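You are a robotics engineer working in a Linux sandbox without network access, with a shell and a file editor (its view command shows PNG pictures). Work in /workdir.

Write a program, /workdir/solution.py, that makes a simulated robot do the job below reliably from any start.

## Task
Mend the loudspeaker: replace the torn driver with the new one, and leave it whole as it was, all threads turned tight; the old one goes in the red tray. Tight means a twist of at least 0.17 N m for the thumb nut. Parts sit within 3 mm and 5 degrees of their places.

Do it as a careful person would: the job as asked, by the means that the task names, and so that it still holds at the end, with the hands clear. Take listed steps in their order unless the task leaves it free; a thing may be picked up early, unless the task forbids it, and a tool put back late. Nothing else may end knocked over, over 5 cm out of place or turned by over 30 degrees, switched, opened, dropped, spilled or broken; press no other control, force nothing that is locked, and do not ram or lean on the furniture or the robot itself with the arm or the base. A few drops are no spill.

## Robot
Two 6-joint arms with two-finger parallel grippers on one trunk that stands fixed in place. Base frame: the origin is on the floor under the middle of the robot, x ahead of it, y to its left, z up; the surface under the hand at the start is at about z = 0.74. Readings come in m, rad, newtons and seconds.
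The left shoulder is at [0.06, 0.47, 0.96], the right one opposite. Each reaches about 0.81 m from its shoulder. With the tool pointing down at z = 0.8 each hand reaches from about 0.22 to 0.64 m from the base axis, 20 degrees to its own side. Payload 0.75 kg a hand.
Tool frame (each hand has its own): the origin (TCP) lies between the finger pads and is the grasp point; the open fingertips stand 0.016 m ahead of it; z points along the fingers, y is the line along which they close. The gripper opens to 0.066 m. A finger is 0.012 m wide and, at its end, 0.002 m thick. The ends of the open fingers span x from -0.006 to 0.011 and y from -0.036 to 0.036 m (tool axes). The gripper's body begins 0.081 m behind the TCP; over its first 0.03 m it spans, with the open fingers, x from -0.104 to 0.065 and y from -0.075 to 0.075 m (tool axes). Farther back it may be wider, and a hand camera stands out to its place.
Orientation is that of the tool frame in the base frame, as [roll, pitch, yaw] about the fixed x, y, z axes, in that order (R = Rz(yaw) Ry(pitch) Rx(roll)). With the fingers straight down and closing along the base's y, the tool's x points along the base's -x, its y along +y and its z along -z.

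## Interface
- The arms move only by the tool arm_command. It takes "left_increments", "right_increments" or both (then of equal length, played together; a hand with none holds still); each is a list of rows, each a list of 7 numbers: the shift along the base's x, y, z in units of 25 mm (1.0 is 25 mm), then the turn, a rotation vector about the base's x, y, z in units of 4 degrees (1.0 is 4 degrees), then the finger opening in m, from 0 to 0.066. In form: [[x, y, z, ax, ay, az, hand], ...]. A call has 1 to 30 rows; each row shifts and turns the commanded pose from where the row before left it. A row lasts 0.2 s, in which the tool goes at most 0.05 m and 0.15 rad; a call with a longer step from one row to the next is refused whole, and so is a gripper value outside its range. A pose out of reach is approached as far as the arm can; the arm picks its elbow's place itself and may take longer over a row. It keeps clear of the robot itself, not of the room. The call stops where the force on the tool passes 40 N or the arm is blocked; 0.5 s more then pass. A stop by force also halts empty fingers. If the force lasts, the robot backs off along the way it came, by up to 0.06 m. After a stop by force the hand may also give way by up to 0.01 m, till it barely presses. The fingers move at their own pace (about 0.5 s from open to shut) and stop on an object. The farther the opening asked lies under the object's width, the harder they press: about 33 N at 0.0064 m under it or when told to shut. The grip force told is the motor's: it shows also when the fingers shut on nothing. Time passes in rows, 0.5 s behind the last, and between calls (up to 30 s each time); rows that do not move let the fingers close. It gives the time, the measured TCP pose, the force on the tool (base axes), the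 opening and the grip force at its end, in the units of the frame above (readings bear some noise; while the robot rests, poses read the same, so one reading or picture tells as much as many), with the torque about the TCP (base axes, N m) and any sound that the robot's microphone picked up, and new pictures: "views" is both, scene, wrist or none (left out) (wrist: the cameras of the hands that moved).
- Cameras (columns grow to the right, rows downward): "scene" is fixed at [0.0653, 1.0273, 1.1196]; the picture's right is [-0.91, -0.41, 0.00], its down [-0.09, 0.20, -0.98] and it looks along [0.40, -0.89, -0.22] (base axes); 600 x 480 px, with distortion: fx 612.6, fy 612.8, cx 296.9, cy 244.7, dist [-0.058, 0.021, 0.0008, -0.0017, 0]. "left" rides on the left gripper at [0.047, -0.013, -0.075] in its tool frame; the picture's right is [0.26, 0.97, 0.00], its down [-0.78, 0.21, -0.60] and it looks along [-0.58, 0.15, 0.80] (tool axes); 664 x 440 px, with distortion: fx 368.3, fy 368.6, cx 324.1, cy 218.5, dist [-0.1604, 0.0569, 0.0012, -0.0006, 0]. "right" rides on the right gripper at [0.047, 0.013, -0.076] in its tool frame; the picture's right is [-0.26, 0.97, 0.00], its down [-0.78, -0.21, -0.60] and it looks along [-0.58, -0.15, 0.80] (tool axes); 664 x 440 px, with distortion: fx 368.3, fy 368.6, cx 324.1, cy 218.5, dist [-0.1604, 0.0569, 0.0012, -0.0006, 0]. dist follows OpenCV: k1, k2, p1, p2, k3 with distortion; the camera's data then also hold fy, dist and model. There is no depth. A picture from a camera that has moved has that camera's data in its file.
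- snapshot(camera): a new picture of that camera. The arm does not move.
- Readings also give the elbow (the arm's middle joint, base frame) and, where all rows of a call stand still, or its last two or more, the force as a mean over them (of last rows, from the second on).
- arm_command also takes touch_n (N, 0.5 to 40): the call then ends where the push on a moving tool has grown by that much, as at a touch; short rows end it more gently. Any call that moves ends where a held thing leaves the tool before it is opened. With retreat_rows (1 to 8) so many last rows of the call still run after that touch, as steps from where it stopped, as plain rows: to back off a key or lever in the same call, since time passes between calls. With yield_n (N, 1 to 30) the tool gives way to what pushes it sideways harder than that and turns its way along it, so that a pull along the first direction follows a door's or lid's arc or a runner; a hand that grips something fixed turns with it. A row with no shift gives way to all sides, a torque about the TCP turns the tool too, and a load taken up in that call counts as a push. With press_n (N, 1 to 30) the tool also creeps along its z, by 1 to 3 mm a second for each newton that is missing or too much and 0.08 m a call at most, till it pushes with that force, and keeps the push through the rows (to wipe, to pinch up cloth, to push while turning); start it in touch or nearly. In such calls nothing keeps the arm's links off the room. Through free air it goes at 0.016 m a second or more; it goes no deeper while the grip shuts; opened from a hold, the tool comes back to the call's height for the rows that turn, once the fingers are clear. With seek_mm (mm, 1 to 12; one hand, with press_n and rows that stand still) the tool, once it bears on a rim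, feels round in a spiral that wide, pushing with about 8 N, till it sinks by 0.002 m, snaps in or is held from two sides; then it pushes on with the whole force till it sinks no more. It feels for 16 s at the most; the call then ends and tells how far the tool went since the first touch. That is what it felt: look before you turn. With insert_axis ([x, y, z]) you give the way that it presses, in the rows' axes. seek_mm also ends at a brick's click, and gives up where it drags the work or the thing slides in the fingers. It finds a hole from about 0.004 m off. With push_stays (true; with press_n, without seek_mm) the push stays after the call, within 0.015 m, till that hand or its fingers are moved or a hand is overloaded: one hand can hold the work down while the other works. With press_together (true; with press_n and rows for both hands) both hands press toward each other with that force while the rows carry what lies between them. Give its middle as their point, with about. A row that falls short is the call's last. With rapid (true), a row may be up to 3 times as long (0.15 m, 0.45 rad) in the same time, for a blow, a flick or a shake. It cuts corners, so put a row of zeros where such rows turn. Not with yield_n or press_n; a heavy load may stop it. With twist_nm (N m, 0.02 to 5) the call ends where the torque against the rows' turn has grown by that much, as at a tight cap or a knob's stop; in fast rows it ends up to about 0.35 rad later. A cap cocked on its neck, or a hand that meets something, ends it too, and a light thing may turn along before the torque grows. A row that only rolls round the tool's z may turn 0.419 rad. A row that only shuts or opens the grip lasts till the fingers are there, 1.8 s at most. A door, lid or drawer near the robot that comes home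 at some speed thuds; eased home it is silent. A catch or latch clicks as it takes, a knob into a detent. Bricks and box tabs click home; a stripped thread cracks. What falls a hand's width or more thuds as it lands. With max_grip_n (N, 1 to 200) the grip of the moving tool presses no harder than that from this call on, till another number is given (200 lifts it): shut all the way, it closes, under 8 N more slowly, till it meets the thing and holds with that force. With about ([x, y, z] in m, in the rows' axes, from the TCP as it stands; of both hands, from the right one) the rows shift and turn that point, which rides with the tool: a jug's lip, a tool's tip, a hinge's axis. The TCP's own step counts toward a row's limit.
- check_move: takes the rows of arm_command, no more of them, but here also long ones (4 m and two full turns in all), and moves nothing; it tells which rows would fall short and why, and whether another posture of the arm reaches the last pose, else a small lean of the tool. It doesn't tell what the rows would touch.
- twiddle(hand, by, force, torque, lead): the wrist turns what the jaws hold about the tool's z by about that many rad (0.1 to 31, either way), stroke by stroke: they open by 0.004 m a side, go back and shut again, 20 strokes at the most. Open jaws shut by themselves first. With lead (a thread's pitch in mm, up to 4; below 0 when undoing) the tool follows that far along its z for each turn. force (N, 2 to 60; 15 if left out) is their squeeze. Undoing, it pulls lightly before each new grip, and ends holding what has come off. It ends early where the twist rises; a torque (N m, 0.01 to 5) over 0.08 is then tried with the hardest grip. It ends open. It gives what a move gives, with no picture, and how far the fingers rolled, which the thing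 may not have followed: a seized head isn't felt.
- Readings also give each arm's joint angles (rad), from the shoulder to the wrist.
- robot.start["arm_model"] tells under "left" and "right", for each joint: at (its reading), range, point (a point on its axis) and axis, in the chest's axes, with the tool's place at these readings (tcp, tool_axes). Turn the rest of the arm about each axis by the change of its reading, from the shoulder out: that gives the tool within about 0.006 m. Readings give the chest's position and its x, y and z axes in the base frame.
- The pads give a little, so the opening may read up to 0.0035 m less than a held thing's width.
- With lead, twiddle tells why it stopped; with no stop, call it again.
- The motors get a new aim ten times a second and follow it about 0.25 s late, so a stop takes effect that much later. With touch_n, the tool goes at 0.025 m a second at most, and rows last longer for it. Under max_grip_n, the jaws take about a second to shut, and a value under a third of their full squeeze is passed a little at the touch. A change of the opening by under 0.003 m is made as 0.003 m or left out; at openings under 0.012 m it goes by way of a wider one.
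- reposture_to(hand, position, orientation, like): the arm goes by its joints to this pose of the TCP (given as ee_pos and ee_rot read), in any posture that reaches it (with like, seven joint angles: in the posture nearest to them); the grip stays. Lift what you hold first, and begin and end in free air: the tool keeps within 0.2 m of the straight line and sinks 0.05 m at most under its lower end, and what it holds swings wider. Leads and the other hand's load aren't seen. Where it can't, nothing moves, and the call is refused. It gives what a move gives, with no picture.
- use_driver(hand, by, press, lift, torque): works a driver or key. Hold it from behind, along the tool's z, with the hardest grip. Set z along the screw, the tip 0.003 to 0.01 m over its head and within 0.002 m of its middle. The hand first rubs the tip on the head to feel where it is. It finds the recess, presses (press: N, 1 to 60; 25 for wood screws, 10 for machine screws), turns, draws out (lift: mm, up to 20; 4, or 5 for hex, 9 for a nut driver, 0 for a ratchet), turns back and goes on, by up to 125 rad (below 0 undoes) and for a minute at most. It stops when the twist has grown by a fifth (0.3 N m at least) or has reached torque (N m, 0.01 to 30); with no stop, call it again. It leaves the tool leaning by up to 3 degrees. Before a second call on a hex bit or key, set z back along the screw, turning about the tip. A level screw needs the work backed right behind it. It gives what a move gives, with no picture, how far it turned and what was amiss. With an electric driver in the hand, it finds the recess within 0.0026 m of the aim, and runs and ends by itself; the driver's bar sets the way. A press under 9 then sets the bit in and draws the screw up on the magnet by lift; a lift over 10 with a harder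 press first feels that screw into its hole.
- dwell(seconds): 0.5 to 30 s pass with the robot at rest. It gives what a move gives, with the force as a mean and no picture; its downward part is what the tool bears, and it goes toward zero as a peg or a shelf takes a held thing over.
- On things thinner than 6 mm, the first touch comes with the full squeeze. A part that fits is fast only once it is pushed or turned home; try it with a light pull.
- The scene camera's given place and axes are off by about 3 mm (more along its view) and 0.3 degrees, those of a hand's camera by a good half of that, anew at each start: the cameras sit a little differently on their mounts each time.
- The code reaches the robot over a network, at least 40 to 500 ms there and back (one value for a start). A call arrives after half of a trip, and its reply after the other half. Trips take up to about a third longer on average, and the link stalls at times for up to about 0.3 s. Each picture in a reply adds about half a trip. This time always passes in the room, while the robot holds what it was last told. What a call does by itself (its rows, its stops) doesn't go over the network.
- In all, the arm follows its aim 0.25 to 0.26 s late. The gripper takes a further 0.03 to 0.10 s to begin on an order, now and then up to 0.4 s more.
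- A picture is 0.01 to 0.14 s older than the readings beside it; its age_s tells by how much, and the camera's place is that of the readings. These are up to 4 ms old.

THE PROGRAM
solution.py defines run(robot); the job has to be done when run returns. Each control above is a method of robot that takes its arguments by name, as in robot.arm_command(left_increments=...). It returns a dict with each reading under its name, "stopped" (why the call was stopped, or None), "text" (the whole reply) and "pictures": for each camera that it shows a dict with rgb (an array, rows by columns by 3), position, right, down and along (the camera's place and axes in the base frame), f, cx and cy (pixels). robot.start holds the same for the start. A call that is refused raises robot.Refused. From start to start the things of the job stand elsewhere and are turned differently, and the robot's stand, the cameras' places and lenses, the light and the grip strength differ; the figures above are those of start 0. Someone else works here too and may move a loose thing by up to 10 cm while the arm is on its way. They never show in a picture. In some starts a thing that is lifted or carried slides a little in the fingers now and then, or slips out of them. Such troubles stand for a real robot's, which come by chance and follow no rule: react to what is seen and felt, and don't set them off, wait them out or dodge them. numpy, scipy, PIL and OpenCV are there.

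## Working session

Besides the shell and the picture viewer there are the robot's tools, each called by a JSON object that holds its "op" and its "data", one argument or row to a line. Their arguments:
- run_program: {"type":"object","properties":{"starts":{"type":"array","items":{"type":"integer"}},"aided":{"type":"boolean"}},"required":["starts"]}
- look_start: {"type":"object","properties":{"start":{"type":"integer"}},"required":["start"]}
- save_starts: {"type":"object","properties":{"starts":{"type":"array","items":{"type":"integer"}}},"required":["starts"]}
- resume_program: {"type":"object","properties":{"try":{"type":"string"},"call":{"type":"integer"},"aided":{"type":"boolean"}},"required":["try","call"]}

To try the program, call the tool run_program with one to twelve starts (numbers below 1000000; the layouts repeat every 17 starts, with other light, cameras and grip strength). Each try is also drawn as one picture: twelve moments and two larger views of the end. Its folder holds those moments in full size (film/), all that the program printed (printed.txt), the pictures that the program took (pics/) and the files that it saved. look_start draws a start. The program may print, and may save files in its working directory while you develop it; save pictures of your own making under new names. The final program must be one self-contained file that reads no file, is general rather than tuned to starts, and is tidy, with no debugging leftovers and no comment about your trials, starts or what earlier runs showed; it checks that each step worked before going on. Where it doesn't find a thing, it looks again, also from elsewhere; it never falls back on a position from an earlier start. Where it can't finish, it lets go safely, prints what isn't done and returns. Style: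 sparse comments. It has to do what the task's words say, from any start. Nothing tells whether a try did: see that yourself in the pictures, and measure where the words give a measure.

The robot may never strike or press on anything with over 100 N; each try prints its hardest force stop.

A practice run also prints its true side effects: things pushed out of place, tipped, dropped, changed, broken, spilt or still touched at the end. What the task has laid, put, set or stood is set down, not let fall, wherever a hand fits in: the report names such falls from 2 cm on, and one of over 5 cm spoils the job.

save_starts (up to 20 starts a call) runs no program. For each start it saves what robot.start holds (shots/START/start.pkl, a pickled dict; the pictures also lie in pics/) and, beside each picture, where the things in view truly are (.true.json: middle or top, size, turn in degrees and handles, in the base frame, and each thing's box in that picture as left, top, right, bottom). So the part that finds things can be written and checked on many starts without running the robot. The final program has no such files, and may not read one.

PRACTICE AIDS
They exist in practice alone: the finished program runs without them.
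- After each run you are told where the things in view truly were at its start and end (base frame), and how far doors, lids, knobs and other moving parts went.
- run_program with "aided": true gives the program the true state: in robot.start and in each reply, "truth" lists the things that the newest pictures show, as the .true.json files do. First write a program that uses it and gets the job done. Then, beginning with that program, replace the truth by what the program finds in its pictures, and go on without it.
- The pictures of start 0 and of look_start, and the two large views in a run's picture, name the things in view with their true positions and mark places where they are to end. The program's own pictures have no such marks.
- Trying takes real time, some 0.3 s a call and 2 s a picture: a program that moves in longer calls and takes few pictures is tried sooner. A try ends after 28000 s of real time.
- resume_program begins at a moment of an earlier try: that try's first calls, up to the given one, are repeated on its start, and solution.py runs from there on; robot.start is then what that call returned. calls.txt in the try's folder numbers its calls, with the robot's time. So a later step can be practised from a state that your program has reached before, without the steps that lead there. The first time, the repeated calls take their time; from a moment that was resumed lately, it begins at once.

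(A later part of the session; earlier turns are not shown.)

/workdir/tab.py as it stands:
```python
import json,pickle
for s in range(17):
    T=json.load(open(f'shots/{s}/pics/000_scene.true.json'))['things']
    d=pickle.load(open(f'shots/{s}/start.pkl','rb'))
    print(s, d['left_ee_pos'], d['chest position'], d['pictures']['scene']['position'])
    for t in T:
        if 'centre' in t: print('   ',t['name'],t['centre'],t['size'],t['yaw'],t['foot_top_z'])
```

View /workdir/v/m0.png

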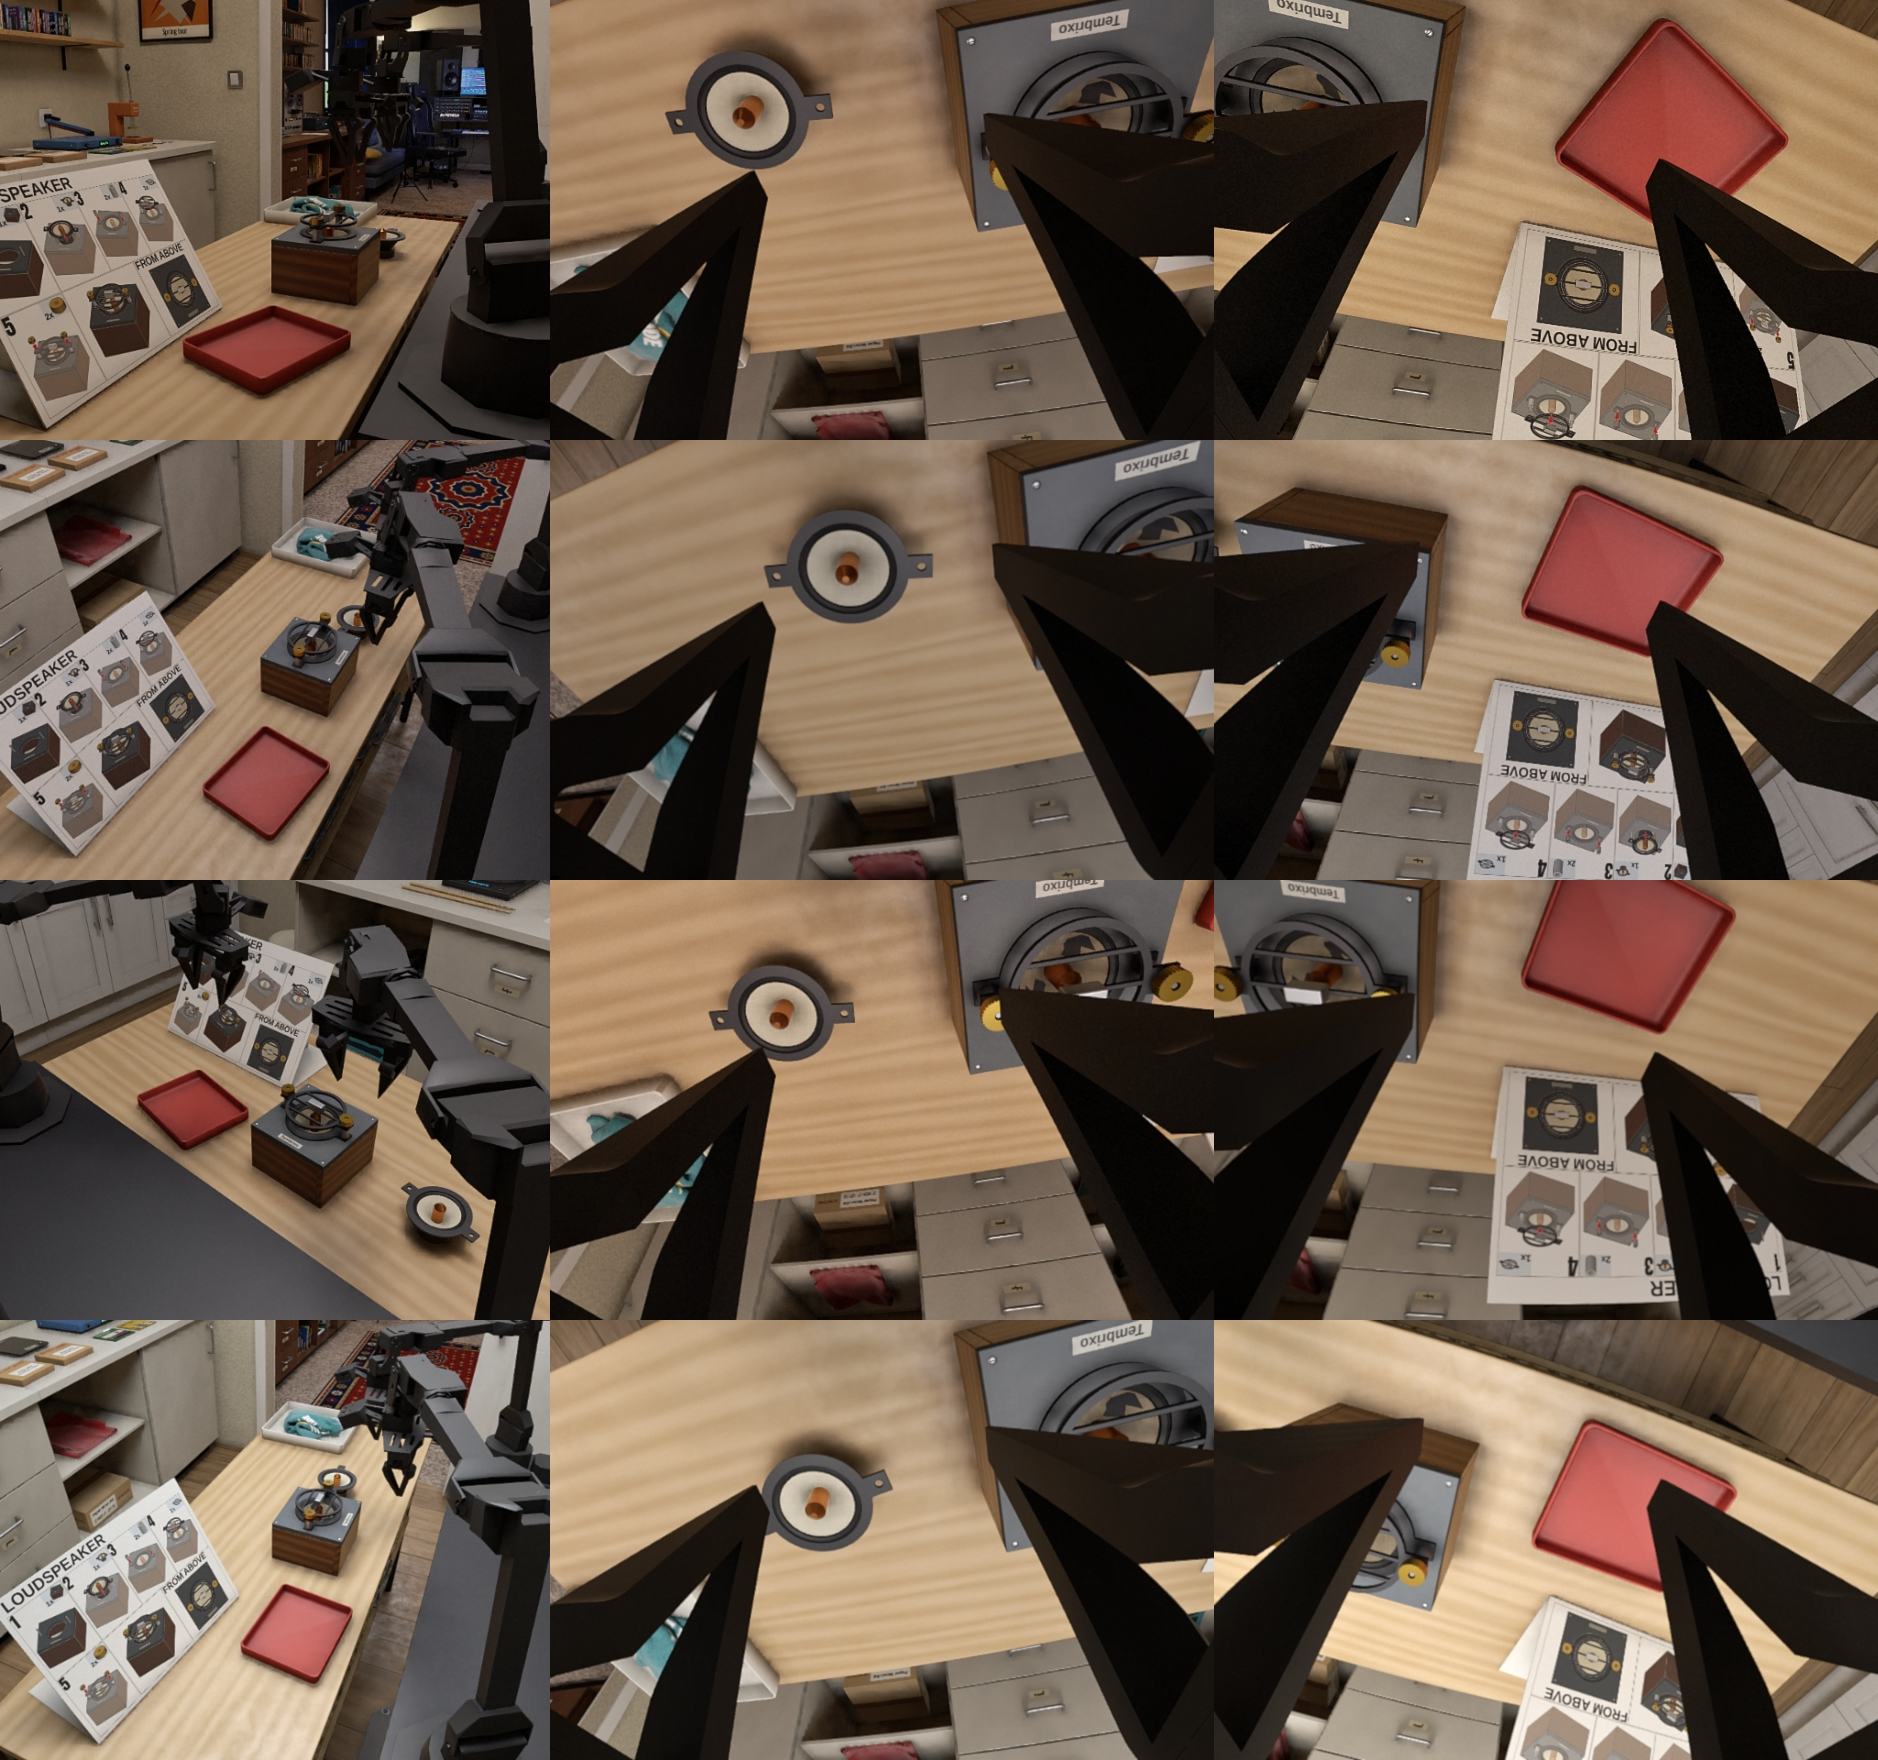

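View /workdir/v/m8.png

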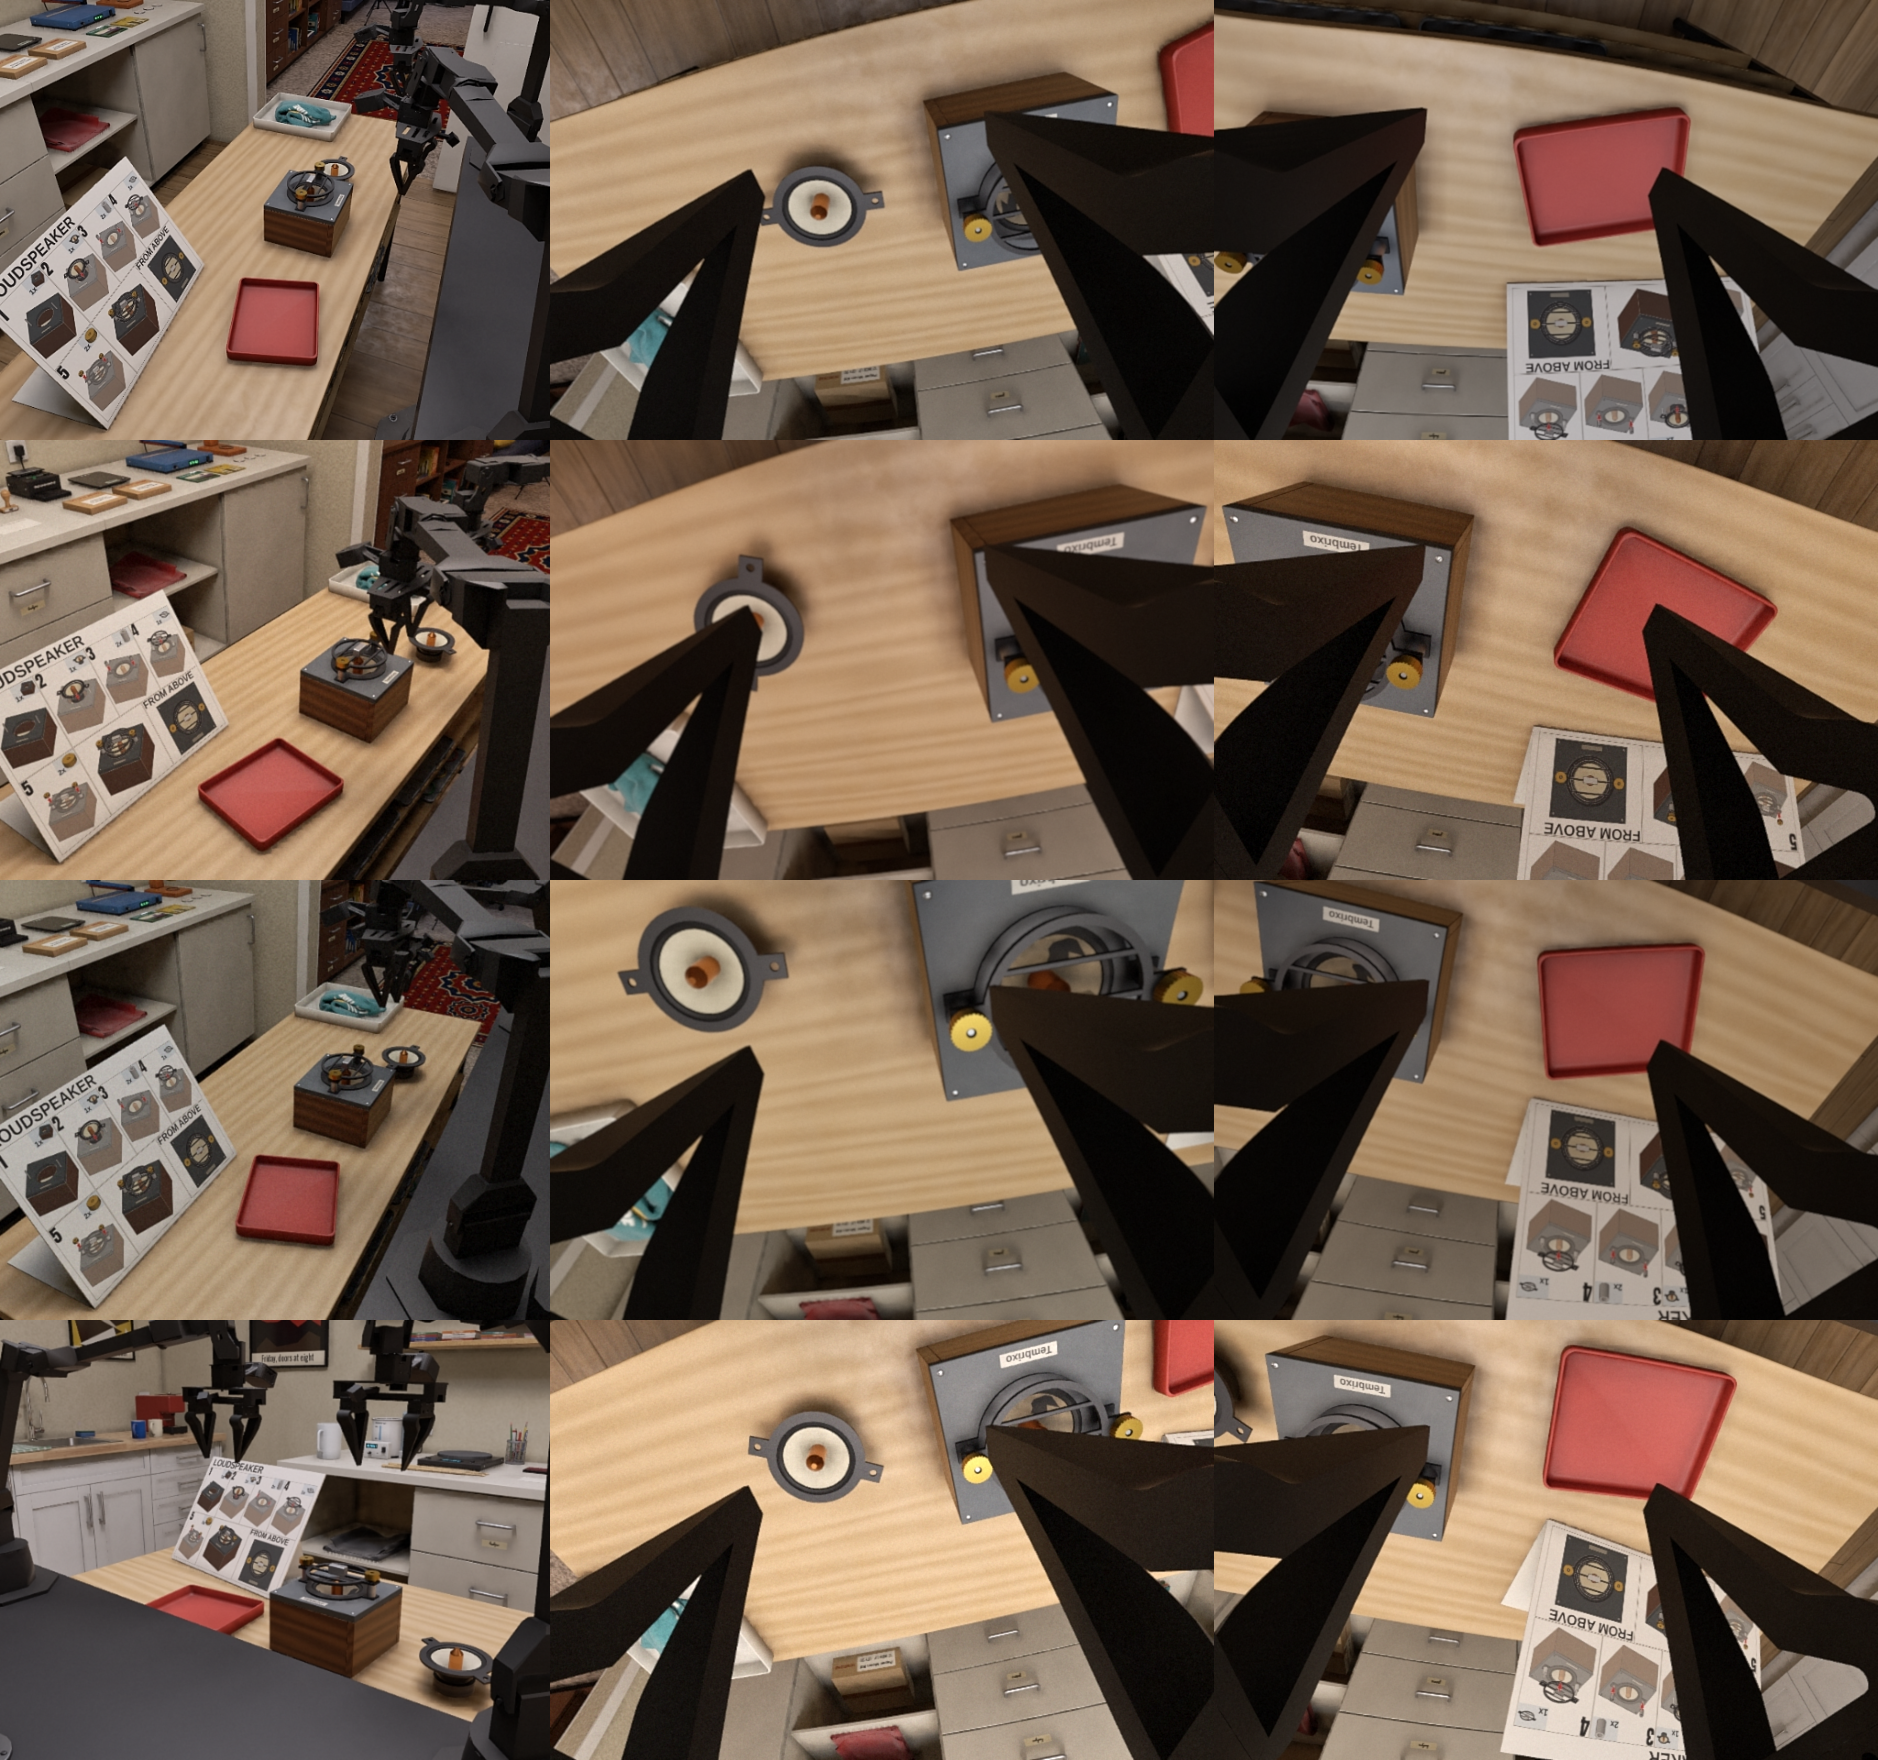

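```bash
cd /workdir; cat > solution.py <<'E'
import numpy as np, pickle, os, sys
from scipy.spatial.transform import Rotation as Rot
DOWN=np.diag([-1.,1,-1])
def run(robot):
    print(os.getcwd(), os.listdir('.'), os.path.exists('/workdir/tab.py'), sys.version)
    print(robot.start.keys()); print(robot.start['truth'])
    log=[]
    st={'r':robot.start}
    cmd={h:[np.array(robot.start[h+'_ee_pos']),Rot.from_euler('xyz',robot.start[h+'_ee_rot']).as_matrix()] for h in('left','right')}
    def go(h,p,R,w,views='wrist'):
        p0,R0=cmd[h]; d=np.array(p)-p0; rv=Rot.from_matrix(R@R0.T).as_rotvec()
        n=int(max(2,np.ceil(np.linalg.norm(d)/0.02),np.ceil(np.linalg.norm(rv)/0.1)))
        rows=[[*(d/n/0.025),*(np.degrees(rv)/n/4),w]]*n+[[0]*6+[w]]*2
        r=robot.arm_command(**{h+'_increments':[list(map(float,x)) for x in rows]},views=views)
        cmd[h]=[np.array(p),R]
        Rm=Rot.from_euler('xyz',r[h+'_ee_rot']).as_matrix()
        print(h,np.round(p,4),'err',np.round((np.array(r[h+'_ee_pos'])-p)*1000,1),np.round(np.degrees(Rot.from_matrix(Rm@R.T).as_rotvec()),2),r[h+'_ft_force'],r[h+'_ft_torque'],r['stopped'],r['time_s'])
        log.append(r); return r
    Y=lambda a:Rot.from_euler('z',a,degrees=True).as_matrix()
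    P=lambda a:Rot.from_euler('y',a,degrees=True).as_matrix()
    r=go('left',[0.33,0.30,1.03],DOWN,0.066); print(r['text']); print(r.keys())
    go('left',[0.40,0.38,0.98],P(-25)@DOWN,0.0)
    go('left',[0.33,0.35,1.03],DOWN,0.066,'none')
    go('right',[0.41,0,1.02],DOWN,0.066)
    go('right',[0.41,0,1.02],DOWN,0.0)
    go('right',[0.37,0,0.98],DOWN,0.066)
    go('right',[0.41,0,0.95],DOWN,0.066)
    go('right',[0.41,-0.067,0.95],DOWN,0.066)
    go('right',[0.41,-0.067,0.93],DOWN,0.04)
    go('right',[0.41,-0.067,0.95],Y(45)@DOWN,0.066)
    go('right',[0.41,-0.067,0.95],Y(90)@DOWN,0.066)
    go('right',[0.41,-0.13,0.94],Y(90)@DOWN,0.066)
    go('right',[0.41,-0.067,0.95],Y(0)@DOWN,0.066,'none')
    go('right',[0.33,-0.067,0.94],P(-25)@DOWN,0.066)
    go('right',[0.364,-0.266,0.95],DOWN,0.066)
    go('right',[0.364,-0.266,0.87],DOWN,0.066)
    r=go('right',[0.30,-0.266,0.84],P(-25)@DOWN,0.066,'both')
    print(r['text'])
    pickle.dump(log,open('log.pkl','wb'))
E
```

```text
(no output)
```

{"op": "run_program", "data": {
  "starts": [0],
  "aided": true
}}

```text
start 0: the program ran to its end; ended at 38 s after 17 calls; force stops 0; side effects: none; picture: runs/002_start0/film.png
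truly, at the start (base frame, m): new driver middle [0.364, -0.266, 0.774], turned -99.0 degrees; spacer sleeve middle [0.41, 0.067, 0.865], turned -90.0 degrees; spacer sleeve middle [0.41, -0.067, 0.865], turned -90.0 degrees; speaker guard middle [0.41, 0.0, 0.885], turned -90.0 degrees; thumb nut middle [0.41, 0.067, 0.888], turned -90.0 degrees; thumb nut middle [0.41, -0.067, 0.888], turned -90.0 degrees; torn driver middle [0.41, 0.0, 0.836], turned -90.0 degrees; red tray top [0.393, 0.32, 0.745], turned -109.0 degrees; loudspeaker cabinet middle [0.41, 0.0, 0.816], turned -90.0 degrees; red tray middle [0.393, 0.32, 0.754], turned -109.0 degrees; loudspeaker leaflet middle [0.637, 0.403, 0.873], turned -90.0 degrees
truly, at the end (base frame, m): new driver middle [0.364, -0.266, 0.774], turned -99.0 degrees; spacer sleeve middle [0.41, 0.067, 0.865], turned -90.0 degrees; spacer sleeve middle [0.41, -0.067, 0.865], turned -90.0 degrees; speaker guard middle [0.41, 0.0, 0.885], turned -90.0 degrees; thumb nut middle [0.41, 0.067, 0.888], turned -90.0 degrees; thumb nut middle [0.41, -0.067, 0.888], turned -90.0 degrees; torn driver middle [0.41, 0.0, 0.836], turned -90.0 degrees; red tray top [0.393, 0.32, 0.745], turned -109.0 degrees; red tray middle [0.393, 0.32, 0.754], turned -109.0 degrees; loudspeaker cabinet middle [0.41, 0.0, 0.816], turned -90.0 degrees; fittings tray middle [0.375, -0.1, 0.578], turned -90.0 degrees; loudspeaker leaflet middle [0.637, 0.403, 0.873], turned -90.0 degrees
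 1.02] err [-21.  -34.3   0.6] [-0.03  0.29  0.32] [-1.0, -1.4, -1.6] [0.03, -0.04, -0.01] None 8.8
right [0.41 0.   1.02] err [-20.5 -33.5   0.8] [ 0.09  0.11 -0.09] [-0.8, -1.9, -0.6] [0.08, -0.02, 0.02] None 11.0
right [0.37 0.   0.98] err [-20.1 -34.7 -11.9] [-1.41  0.8  -0.02] [3.6, 5.8, 1.2] [-0.09, 0.05, 0.03] None 12.7
right [0.41 0.   0.95] err [-22.9 -38.7   0.3] [-0.61  0.4  -0.09] [-2.8, -3.5, -0.9] [-0.11, 0.06, 0.0] None 14.3
right [ 0.41  -0.067  0.95 ] err [-21.9 -36.5  -9. ] [-1.12  1.03 -0.02] [3.6, 4.3, -0.7] [-0.08, 0.04, -0.01] None 16.1
right [ 0.41  -0.067  0.93 ] err [-22.1 -36.5  -3.1] [-0.49  0.52 -0.03] [1.0, 1.7, 0.9] [-0.11, 0.06, 0.0] None 17.5
right [ 0.41  -0.067  0.95 ] err [-22.8 -36.2  -9.5] [-0.87  1.4  -0.11] [2.3, 3.2, -0.5] [-0.08, 0.05, 0.0] None 20.1
right [ 0.41  -0.067  0.95 ] err [-23.2 -36.3  -5.2] [-0.68  1.81 -0.19] [-0.7, 1.1, -0.3] [-0.03, -0.02, 0.01] None 22.8
right [ 0.41 -0.13  0.94] err [-21.8 -34.6  -6.5] [-0.92  2.21 -0.03] [3.8, 3.3, 0.2] [-0.07, 0.06, -0.04] None 24.6
right [ 0.41  -0.067  0.95 ] err [-22.7 -37.6   0.4] [0.09 0.11 0.49] [-2.1, -2.9, -0.8] [0.02, -0.05, 0.02] None 28.8
right [ 0.33  -0.067  0.94 ] err [-22.6 -37.   -4.7] [-1.18  0.58  0.58] [2.2, 3.2, -0.2] [-0.09, 0.06, -0.06] None 30.8
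right [ 0.364 -0.266  0.95 ] err [-20.7 -35.4   0.3] [0.09 0.11 0.03] [2.4, 1.6, 0.5] [0.04, -0.08, 0.01] None 34.0
right [ 0.364 -0.266  0.87 ] err [-21.9 -36.2   5.2] [ 0.38 -0.4   0.09] [0.1, 0.2, 0.8] [-0.06, 0.07, 0.04] None 35.8
right [ 0.3   -0.266  0.84 ] err [-22.2 -37.4   2.9] [-0.34  0.08  0.1 ] [1.6, 1.6, -1.0] [-0.08, 0.03, -0.08] None 37.8
time_s: 37.8
left_ee_pos: [0.3297, 0.3495, 1.034]
left_ee_rot: [-3.133, 0.002, -3.141]
left_ft_force: [-0.5, -0.2, 0.1]
left_mean force: [-0.11, 0.1, 0.11]
left_ft_torque: [0.01, -0.02, -0.01]
left_gripper_width: 0.0659
left_grasp_force: 0.1
left_joint angles: [0.415, -0.208, 0.0, 1.887, 0.007, 1.459, 0.414]
left_elbow: [0.0572, 0.4722, 1.2659]
right_ee_pos: [0.2778, -0.3034, 0.8429]
right_ee_rot: [-3.135, 0.435, -3.137]
right_ft_force: [1.6, 1.6, -1.0]
right_mean force: [1.39, 1.78, -1.07]
right_ft_torque: [-0.08, 0.03, -0.08]
right_gripper_width: 0.0659
right_grasp_force: 0.0
right_joint angles: [0.897, -0.084, 0.0, 2.581, -0.773, 0.494, 1.553]
right_elbow: [0.081, -0.4431, 1.264]
right joints allow a turn about the tool's z of: [1.396, -4.538]
chest position: [0.0001, -0.0001, 0.9598]
chest axes: [[1.0, 0.0, 0.0], [0.0, 1.0, 0.0], [0.0, 0.0, 1.0]]
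```

```bash
cd /workdir; ls runs/002_start0 runs/002_start0/pics; cat runs/002_start0/calls.txt | cut -c1-200; head -c 5000 runs/002_start0/printed.txt | cut -c1-700
```

```text
runs/002_start0:
calls.txt
film
film.png
log.pkl
pics
printed.txt
solution.py

runs/002_start0/pics:
000_left.json
000_left.png
000_right.json
000_right.png
000_scene.json
000_scene.png
001_left.json
001_left.png
002_left.json
002_left.png
005_right.json
005_right.png
006_right.json
006_right.png
007_right.json
007_right.png
009_right.json
009_right.png
010_right.json
010_right.png
011_right.json
011_right.png
012_right.json
012_right.png
014_right.json
014_right.png
015_right.json
015_right.png
018_right.json
018_right.png
019_right.json
019_right.png
021_right.json
021_right.png
022_right.json
022_right.png
022_scene.json
022_scene.png
1 2.6 s arm_command
2 4.8 s arm_command
3 6.8 s arm_command
4 8.8 s arm_command
5 11.0 s arm_command
6 12.7 s arm_command
7 14.3 s arm_command
8 16.1 s arm_command
9 17.5 s arm_command
10 20.1 s arm_command
11 22.8 s arm_command
12 24.6 s arm_command
13 28.8 s arm_command
14 30.8 s arm_command
15 34.0 s arm_command
16 35.8 s arm_command
17 37.8 s arm_command
/workdir/runs/002_start0 ['.link', 'solution.py', 'printed.txt', 'pics'] True 3.13.15 (main, Aug  5 2026, 12:25:43) [GCC 15.3.0]
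dict_keys(['stopped', 'text', 'time_s', 'left_ee_pos', 'left_ee_rot', 'left_ft_force', 'left_ft_torque', 'left_gripper_width', 'left_grasp_force', 'left_joint angles', 'left_elbow', 'right_ee_pos', 'right_ee_rot', 'right_ft_force', 'right_ft_torque', 'right_gripper_width', 'right_grasp_force', 'right_joint angles', 'right_elbow', 'chest position', 'chest axes', 'truth', 'pictures', 'arm_model'])
[{'name': 'new driver', 'centre': [0.364, -0.266, 0.774], 'size': [0.154, 0.112, 0.068], 'yaw': -99.0, 'tilt': 0, 'foot_top_z': [0.74, 0.808]}, {'name': 'spacer sleeve', 'centre': [0.41, 0.067, 0.865], 'size': [0.015, 0.015, 0.022], 'yaw': -90.0, 'tilt': 0, 'foot_top_z': [0.854, 0.876]}, {'name': 'spacer sleeve', 'centre': [0.41, -0.067, 0.865], 'size': [0.015, 0.015, 0.022], 'yaw': -90.0, 'tilt': 0, 'foot_top_z': [0.854, 0.876]}, {'name': 'speaker guard', 'centre': [0.41, 0.0, 0.885], 'size': [0.154, 0.112, 0.018], 'yaw': -90.0, 'tilt': 0, 'foot_top_z': [0.876, 0.894]}, {'name': 'thumb nut', 'centre': [0.41, 0.067, 0.888], 'size': [0.025, 0.025, 0.014], 'yaw': -90.0, 'tilt': 0, 'foot_top_z'
left [0.33 0.3  1.03] err [-1.  -2.2  0.1] [-0.09  0.4   0.02] [2.5, -1.0, 1.0] [0.11, 0.06, 0.01] None 2.6
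time_s: 2.6
left_ee_pos: [0.329, 0.2978, 1.0301]
left_ee_rot: [-3.14, -0.007, 3.142]
left_ft_force: [2.5, -1.0, 1.0]
left_mean force: [2.34, -1.68, 0.79]
left_ft_torque: [0.11, 0.06, 0.01]
left_gripper_width: 0.0659
left_grasp_force: 0.1
left_joint angles: [0.565, -0.122, 0.0, 1.81, 0.005, 1.459, 0.565]
left_elbow: [0.0789, 0.4579, 1.265]
right_ee_pos: [0.3235, -0.1398, 1.024]
right_ee_rot: [-3.133, -0.01, -3.137]
right_ft_force: [1.2, 0.1, 0.1]
right_mean force: [0.37, 0.35, 0.34]
right_ft_torque: [0.02, -0.02, 0.0]
right_gripper_width: 0.0659
right_grasp_force: 0.1
right_joint angles: [0.895, 0.229, 0.0, 1.393, 0.003, 1.536, 0.89]
right_elbow: [0.139, -0.3721, 1.2391]
left joints allow a turn about the tool's z of: [3.491, -2.443]
chest position: [0.0001, -0.0001, 0.9598]
chest axes: [[1.0, 0.0, 0.0], [0.0, 1.0, 0.0], [0.0, 0.0, 1.0]]
dict_keys(['stopped', 'text', 'time_s', 'left_ee_pos', 'left_ee_rot', 'left_ft_force', 'left_mean force', 'left_ft_torque', 'left_gripper_width', 'left_grasp_force', 'left_joint angles', 'left_elbow', 'right_ee_pos', 'right_ee_rot', 'right_ft_force', 'right_mean force', 'right_ft_torque', 'right_gripper_width', 'right_grasp_force', 'right_joint angles', 'right_elbow', "left joints allow a turn about the tool's z of", 'chest position', 'chest axes', 'truth', 'pictures'])
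left [0.4  0.38 0.98] err [-1.2 -2.1  1.3] [-0.24  0.59 -0.2 ] [2.2, -0.4, 0.5] [-0.03, 0.07, 0.01] None 4.8
left [0.33 0.35 1.03] err [-0.9  0.4  2.7] [-0.43 -0.11  0.03] [-1.6, 1.5, -2.1] [-0.02, -0.08, -0.03] None 6.8
right [0.41 0.   1.02] err [-21.  -34.3   0.6] [-0.03  0.29  0.32] [-1.0, -1.4, -1.6] [0.03, -0.04, -0.01] None 8.8
right [0.41 0.   1.02] err [-20.5 -33.5   0.8] [ 0.09  0.11 -0.09] [-0.8, -1.9, -0.6] [0.08, -0.02, 0.02] None 11.0
right [0.37 0.   0.98] err [-20.1 -34.7 -11.9] [-1.41  0.8  -0.02] [3.6, 5.8, 1.2] [-0.09, 0.05, 0.03] None 12.7
right [0.41 0.   0.95] err [-22.9 -38.7   0.3] [-0.61  0.4  -0.09] [-2.8, -3.5, -0.9] [-0.11, 0.06, 0.0] None 14.3
right [ 0.41  -0.067  0.95 ] err [-21.9 -36.5  -9. ] [-1.12  1.03 -0.02] [3.6, 4.3, -0.7] [-0.08, 0.04, -0.01] None 16.1
right [ 0.41  -0.067  0.93 ] err [-22.1 -36.5  -3.1] [-0.49  0.52 -0.03] [1.0, 1.7, 0.9] [-0.11, 0.06, 0.0] None 17.5
right [ 0.41  -0.067  0.95 ] err [-22.8 -36.2  -9.5] [-0.87  1.4  -0.11] [2.3, 3.2, -0.5] [-0.08, 0.05, 0.0] None 20.1
right [ 0.41  -0.067  0.95 ] err [-23.2 -36.3  -5.2] [-0.68  1.81 -0.19] [-0.7, 1.1, -0.3] [-0.03, -0.02, 0.01] None 22.8
right [ 0.41 -0.13  0.94] err [-21.8 -34.6  -6.5] [-0.92  2.21 -0.03] [3.8, 3.3, 0.2] [-0.07, 0.06, -0.04] None 24.6
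right [ 0.41  -0.067  0.95 ] err [-22.7 -37.6   0.4] [0.09 0.11 0.49] [-2.1, -2.9, -0.8] [0.02, -0.05, 0.02] None 28.8
right [ 0.33  -0.067  0.94 ] err [-22.6 -37.   -4.7] [-1.18  0.58  0.58] [2.2, 3.2, -0.2] [-0.09, 0.06, -0.06] None 30.
```

```bash
cd /workdir; cat > mont.py <<'E'
import sys,cv2,numpy as np
def mont(out,files,cols=2,scale=1.0,crop=None):
    ims=[]
    for f in files:
        im=cv2.imread(f) if isinstance(f,str) else f
        if crop: im=im[crop[1]:crop[3],crop[0]:crop[2]]
        if ims and not crop: im=cv2.resize(im,(ims[0].shape[1],ims[0].shape[0]))
        else: im=cv2.resize(im,None,fx=scale,fy=scale,interpolation=cv2.INTER_CUBIC if scale>1 else cv2.INTER_AREA)
        im=im.copy()
        if isinstance(f,str): cv2.putText(im,f.split('/')[-1][:-4],(3,im.shape[0]-5),0,0.45,(0,255,0),1)
        ims.append(im)
    while len(ims)%cols: ims.append(np.zeros_like(ims[0]))
    cv2.imwrite(out,np.vstack([np.hstack(ims[i:i+cols]) for i in range(0,len(ims),cols)]))
if __name__=='__main__':
    crop=None; a=sys.argv[1:]
    if a[3].count(',')==3: crop=list(map(int,a.pop(3).split(',')))
    mont(a[0],a[3:],int(a[1]),float(a[2]),crop)
E
P=runs/002_start0/pics; python3 mont.py v/a.png 2 1 $P/002_left.png $P/006_right.png $P/007_right.png $P/009_right.png $P/011_right.png $P/014_right.png $P/015_right.png $P/022_right.png
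```

```text
(no output)
```

View /workdir/v/a.png

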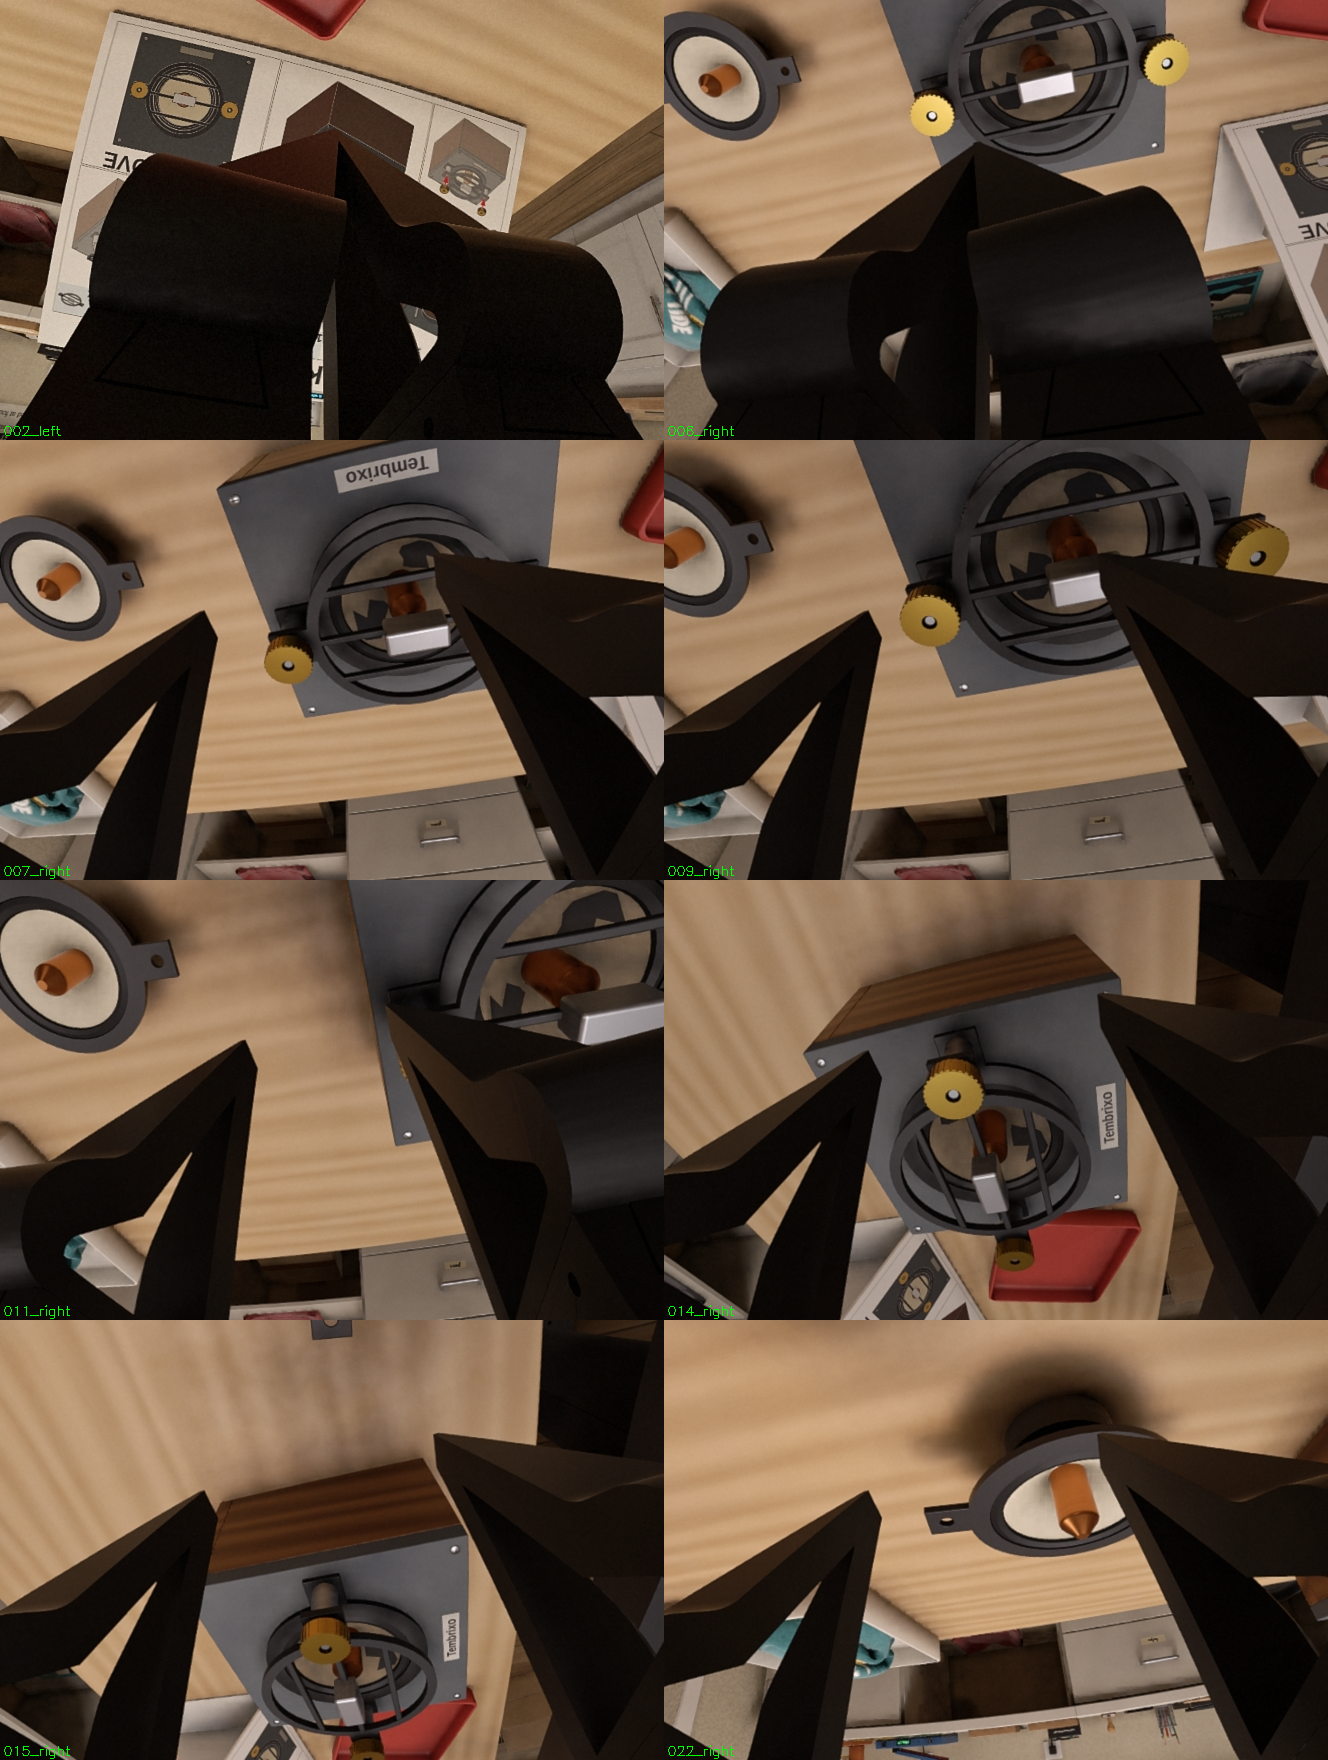

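```bash
cd /workdir; cat > dev.py <<'E'
import numpy as np, pickle
from scipy.spatial.transform import Rotation as Rot
np.set_printoptions(suppress=True,linewidth=200,precision=4)
DOWN=np.diag([-1.,1,-1])
Y=lambda a:Rot.from_euler('z',a,degrees=True).as_matrix()
P=lambda a:Rot.from_euler('y',a,degrees=True).as_matrix()
X=lambda a:Rot.from_euler('x',a,degrees=True).as_matrix()
class Dev:
    def __init__(s,robot):
        s.robot=robot; s.r=robot.start; s.log=[robot.start]
        s.cmd={h:s.pose(h) for h in('left','right')}
    def pose(s,h): return [np.array(s.r[h+'_ee_pos']),Rot.from_euler('xyz',s.r[h+'_ee_rot']).as_matrix()]
    def show(s,h,tag=''):
        r=s.r; p,R=s.cmd[h]; pm,Rm=s.pose(h)
        print(len(s.log)-1,tag,h[0],np.round(pm,4),'err',np.round((pm-p)*1000,1),np.round(np.degrees(Rot.from_matrix(Rm@R.T).as_rotvec()),1),'F',r[h+'_ft_force'],r[h+'_ft_torque'],'w',r[h+'_gripper_width'],r[h+'_grasp_force'],r['stopped'],r['time_s'])
    def go(s,h,p,R,w,views='none',step=0.02,rest=2,**k):
        p0,R0=s.cmd[h]; d=np.array(p)-p0; rv=Rot.from_matrix(R@R0.T).as_rotvec()
        n=int(min(28,max(1,np.ceil(np.linalg.norm(d)/step),np.ceil(np.linalg.norm(rv)/0.1))))
        rows=[[*(d/n/0.025),*(np.degrees(rv)/n/4),w]]*n+[[0]*6+[w]]*rest
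        s.r=s.robot.arm_command(**{h+'_increments':[list(map(float,x)) for x in rows]},views=views,**k)
        s.cmd[h]=[np.array(p,float),R]; s.log.append(s.r); s.show(h); return s.r
    def call(s,name,h,**k):
        s.r=getattr(s.robot,name)(**k); s.log.append(s.r); s.show(h,name); return s.r
    def truth(s,*names):
        for t in s.r.get('truth',[]):
            if 'centre' in t and any(n in t['name'] for n in names): print('     ',t['name'],t['centre'],t['yaw'],t['tilt'])
    def save(s): pickle.dump(s.log,open('log.pkl','wb'))
E
cat > solution.py <<'E'
import sys; sys.path.insert(0,'/workdir')
from dev import *
def run(robot):
    d=Dev(robot); h='right'
    print(robot.check_move(right_increments=[[3.5,5.6,-5,0,0,0,0.066],[1,0,0,0,0,0,0.066]])['text'])
    R=Y(90)@DOWN
    d.go(h,[0.41,-0.14,0.95],R,0.0)
    d.go(h,[0.41,-0.13,0.84],R,0.0,'wrist'); d.truth('cab')
    for y in (-0.10,-0.09,-0.08,-0.07,-0.06):
        d.go(h,[0.41,y,0.84],R,0.0,'wrist',step=0.004); d.truth('cab')
    d.go(h,[0.41,-0.13,0.84],R,0.0,'both'); d.truth('cab')
    d.save()
E
```

```text
(no output)
```

{"op": "run_program", "data": {
  "starts": [0],
  "aided": true
}}

```text
start 0: the program ran to its end; ended at 17 s after 9 calls; force stops 0; side effects: none; picture: runs/003_start0/film.png
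truly, at the start (base frame, m): new driver middle [0.364, -0.266, 0.774], turned -99.0 degrees; spacer sleeve middle [0.41, 0.067, 0.865], turned -90.0 degrees; spacer sleeve middle [0.41, -0.067, 0.865], turned -90.0 degrees; speaker guard middle [0.41, 0.0, 0.885], turned -90.0 degrees; thumb nut middle [0.41, 0.067, 0.888], turned -90.0 degrees; thumb nut middle [0.41, -0.067, 0.888], turned -90.0 degrees; torn driver middle [0.41, 0.0, 0.836], turned -90.0 degrees; red tray top [0.393, 0.32, 0.745], turned -109.0 degrees; loudspeaker cabinet middle [0.41, 0.0, 0.816], turned -90.0 degrees; red tray middle [0.393, 0.32, 0.754], turned -109.0 degrees; loudspeaker leaflet middle [0.637, 0.403, 0.873], turned -90.0 degrees
truly, at the end (base frame, m): new driver middle [0.364, -0.266, 0.774], turned -99.0 degrees; spacer sleeve middle [0.413, 0.078, 0.865], turned -81.0 degrees; spacer sleeve middle [0.435, -0.054, 0.865], turned -81.0 degrees; speaker guard middle [0.424, 0.012, 0.885], turned -81.0 degrees; thumb nut middle [0.413, 0.078, 0.888], turned -81.0 degrees; thumb nut middle [0.435, -0.054, 0.888], turned -82.0 degrees; torn driver middle [0.424, 0.012, 0.836], turned -81.0 degrees; red tray top [0.393, 0.32, 0.745], turned -109.0 degrees; loudspeaker cabinet middle [0.424, 0.012, 0.816], turned -81.0 degrees; fittings tray middle [0.375, -0.1, 0.578], turned -90.0 degrees; red tray middle [0.393, 0.32, 0.754], turned -109.0 degrees; valve tray middle [0.375, 0.195, 0.579], turned -90.0 degrees; loudspeaker leaflet middle [0.637, 0.403, 0.873], turned -90.0 degrees
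right hand would fall short: row 2 (row 2: the arm is stretched; short by 0.024 m and 0.0 rad; no clear posture reaches the last pose from here; it does with the tool turned by [0.524, 0.0, 0.0] rad about the base axes)
1  r [ 0.4077 -0.1411  0.9519] err [-2.3 -1.1  1.9] [-0.3  1.6 -0. ] F [-0.6, -1.7, -0.3] [0.0, -0.04, 0.0] w 0.0 26.2 None 4.3
2  r [ 0.4101 -0.1328  0.8461] err [ 0.1 -2.8  6.1] [-0.   1.2  0.1] F [0.0, 0.0, 1.5] [-0.12, 0.06, 0.04] w 0.0 25.9 None 6.4
      loudspeaker cabinet [0.41, 0.0, 0.816] -90.0 0
3  r [ 0.4092 -0.1059  0.8409] err [-0.8 -5.9  0.9] [-0.4  1.6 -0.2] F [-3.5, -6.9, 0.3] [0.28, -0.1, 0.0] w 0.0 26.2 None 9.0
      loudspeaker cabinet [0.41, 0.0, 0.816] -90.0 0
4  r [ 0.4148 -0.1048  0.8407] err [  4.8 -14.8   0.7] [-1.1  2.  -0.1] F [-8.8, -16.5, 4.7] [0.9, -0.36, 0.24] w 0.0 25.7 None 10.7
      loudspeaker cabinet [0.412, 0.001, 0.817] -89.0 0
5  r [ 0.4232 -0.1021  0.8412] err [ 13.2 -22.1   1.2] [-1.2  1.7 -1.3] F [-6.2, -15.6, 3.8] [0.89, -0.2, 0.17] w 0.0 25.7 None 12.3
      loudspeaker cabinet [0.417, 0.004, 0.817] -85.0 0
6  r [ 0.4302 -0.0975  0.842 ] err [ 20.2 -27.5   2. ] [-1.2  1.4 -2.3] F [-5.3, -17.2, 5.4] [0.96, -0.13, 0.17] w 0.0 26.0 None 13.9
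      loudspeaker cabinet [0.421, 0.008, 0.817] -83.0 0
7  r [ 0.4353 -0.0927  0.8421] err [ 25.3 -32.7   2.1] [-1.3  1.3 -3.1] F [-5.2, -17.4, 5.3] [1.0, -0.09, 0.11] w 0.0 25.8 None 15.5
      loudspeaker cabinet [0.424, 0.012, 0.817] -81.0 0
8  r [ 0.4075 -0.1334  0.8315] err [-2.5 -3.4 -8.5] [-1.1  2.4 -0.2] F [3.7, 2.8, -1.3] [-0.1, 0.08, -0.01] w 0.0 25.2 None 17.3
      loudspeaker cabinet [0.424, 0.012, 0.816] -81.0 0
```

```bash
cd /workdir; P=runs/002_start0/pics; python3 - <<'E'
import cv2,numpy as np
P='runs/002_start0/pics/'
def z(f,x0,y0,x1,y1,s):
    im=cv2.imread(P+f)[y0:y1,x0:x1]; im=(255*(im/255.)**0.6).astype(np.uint8)
    return cv2.resize(im,None,fx=s,fy=s,interpolation=cv2.INTER_CUBIC)
a=z('015_right.png',170,130,500,440,3); b=z('014_right.png',130,60,460,370,3)
cv2.imwrite('v/a.png',np.hstack([a,b]))
E
```

```text
(no output)
```

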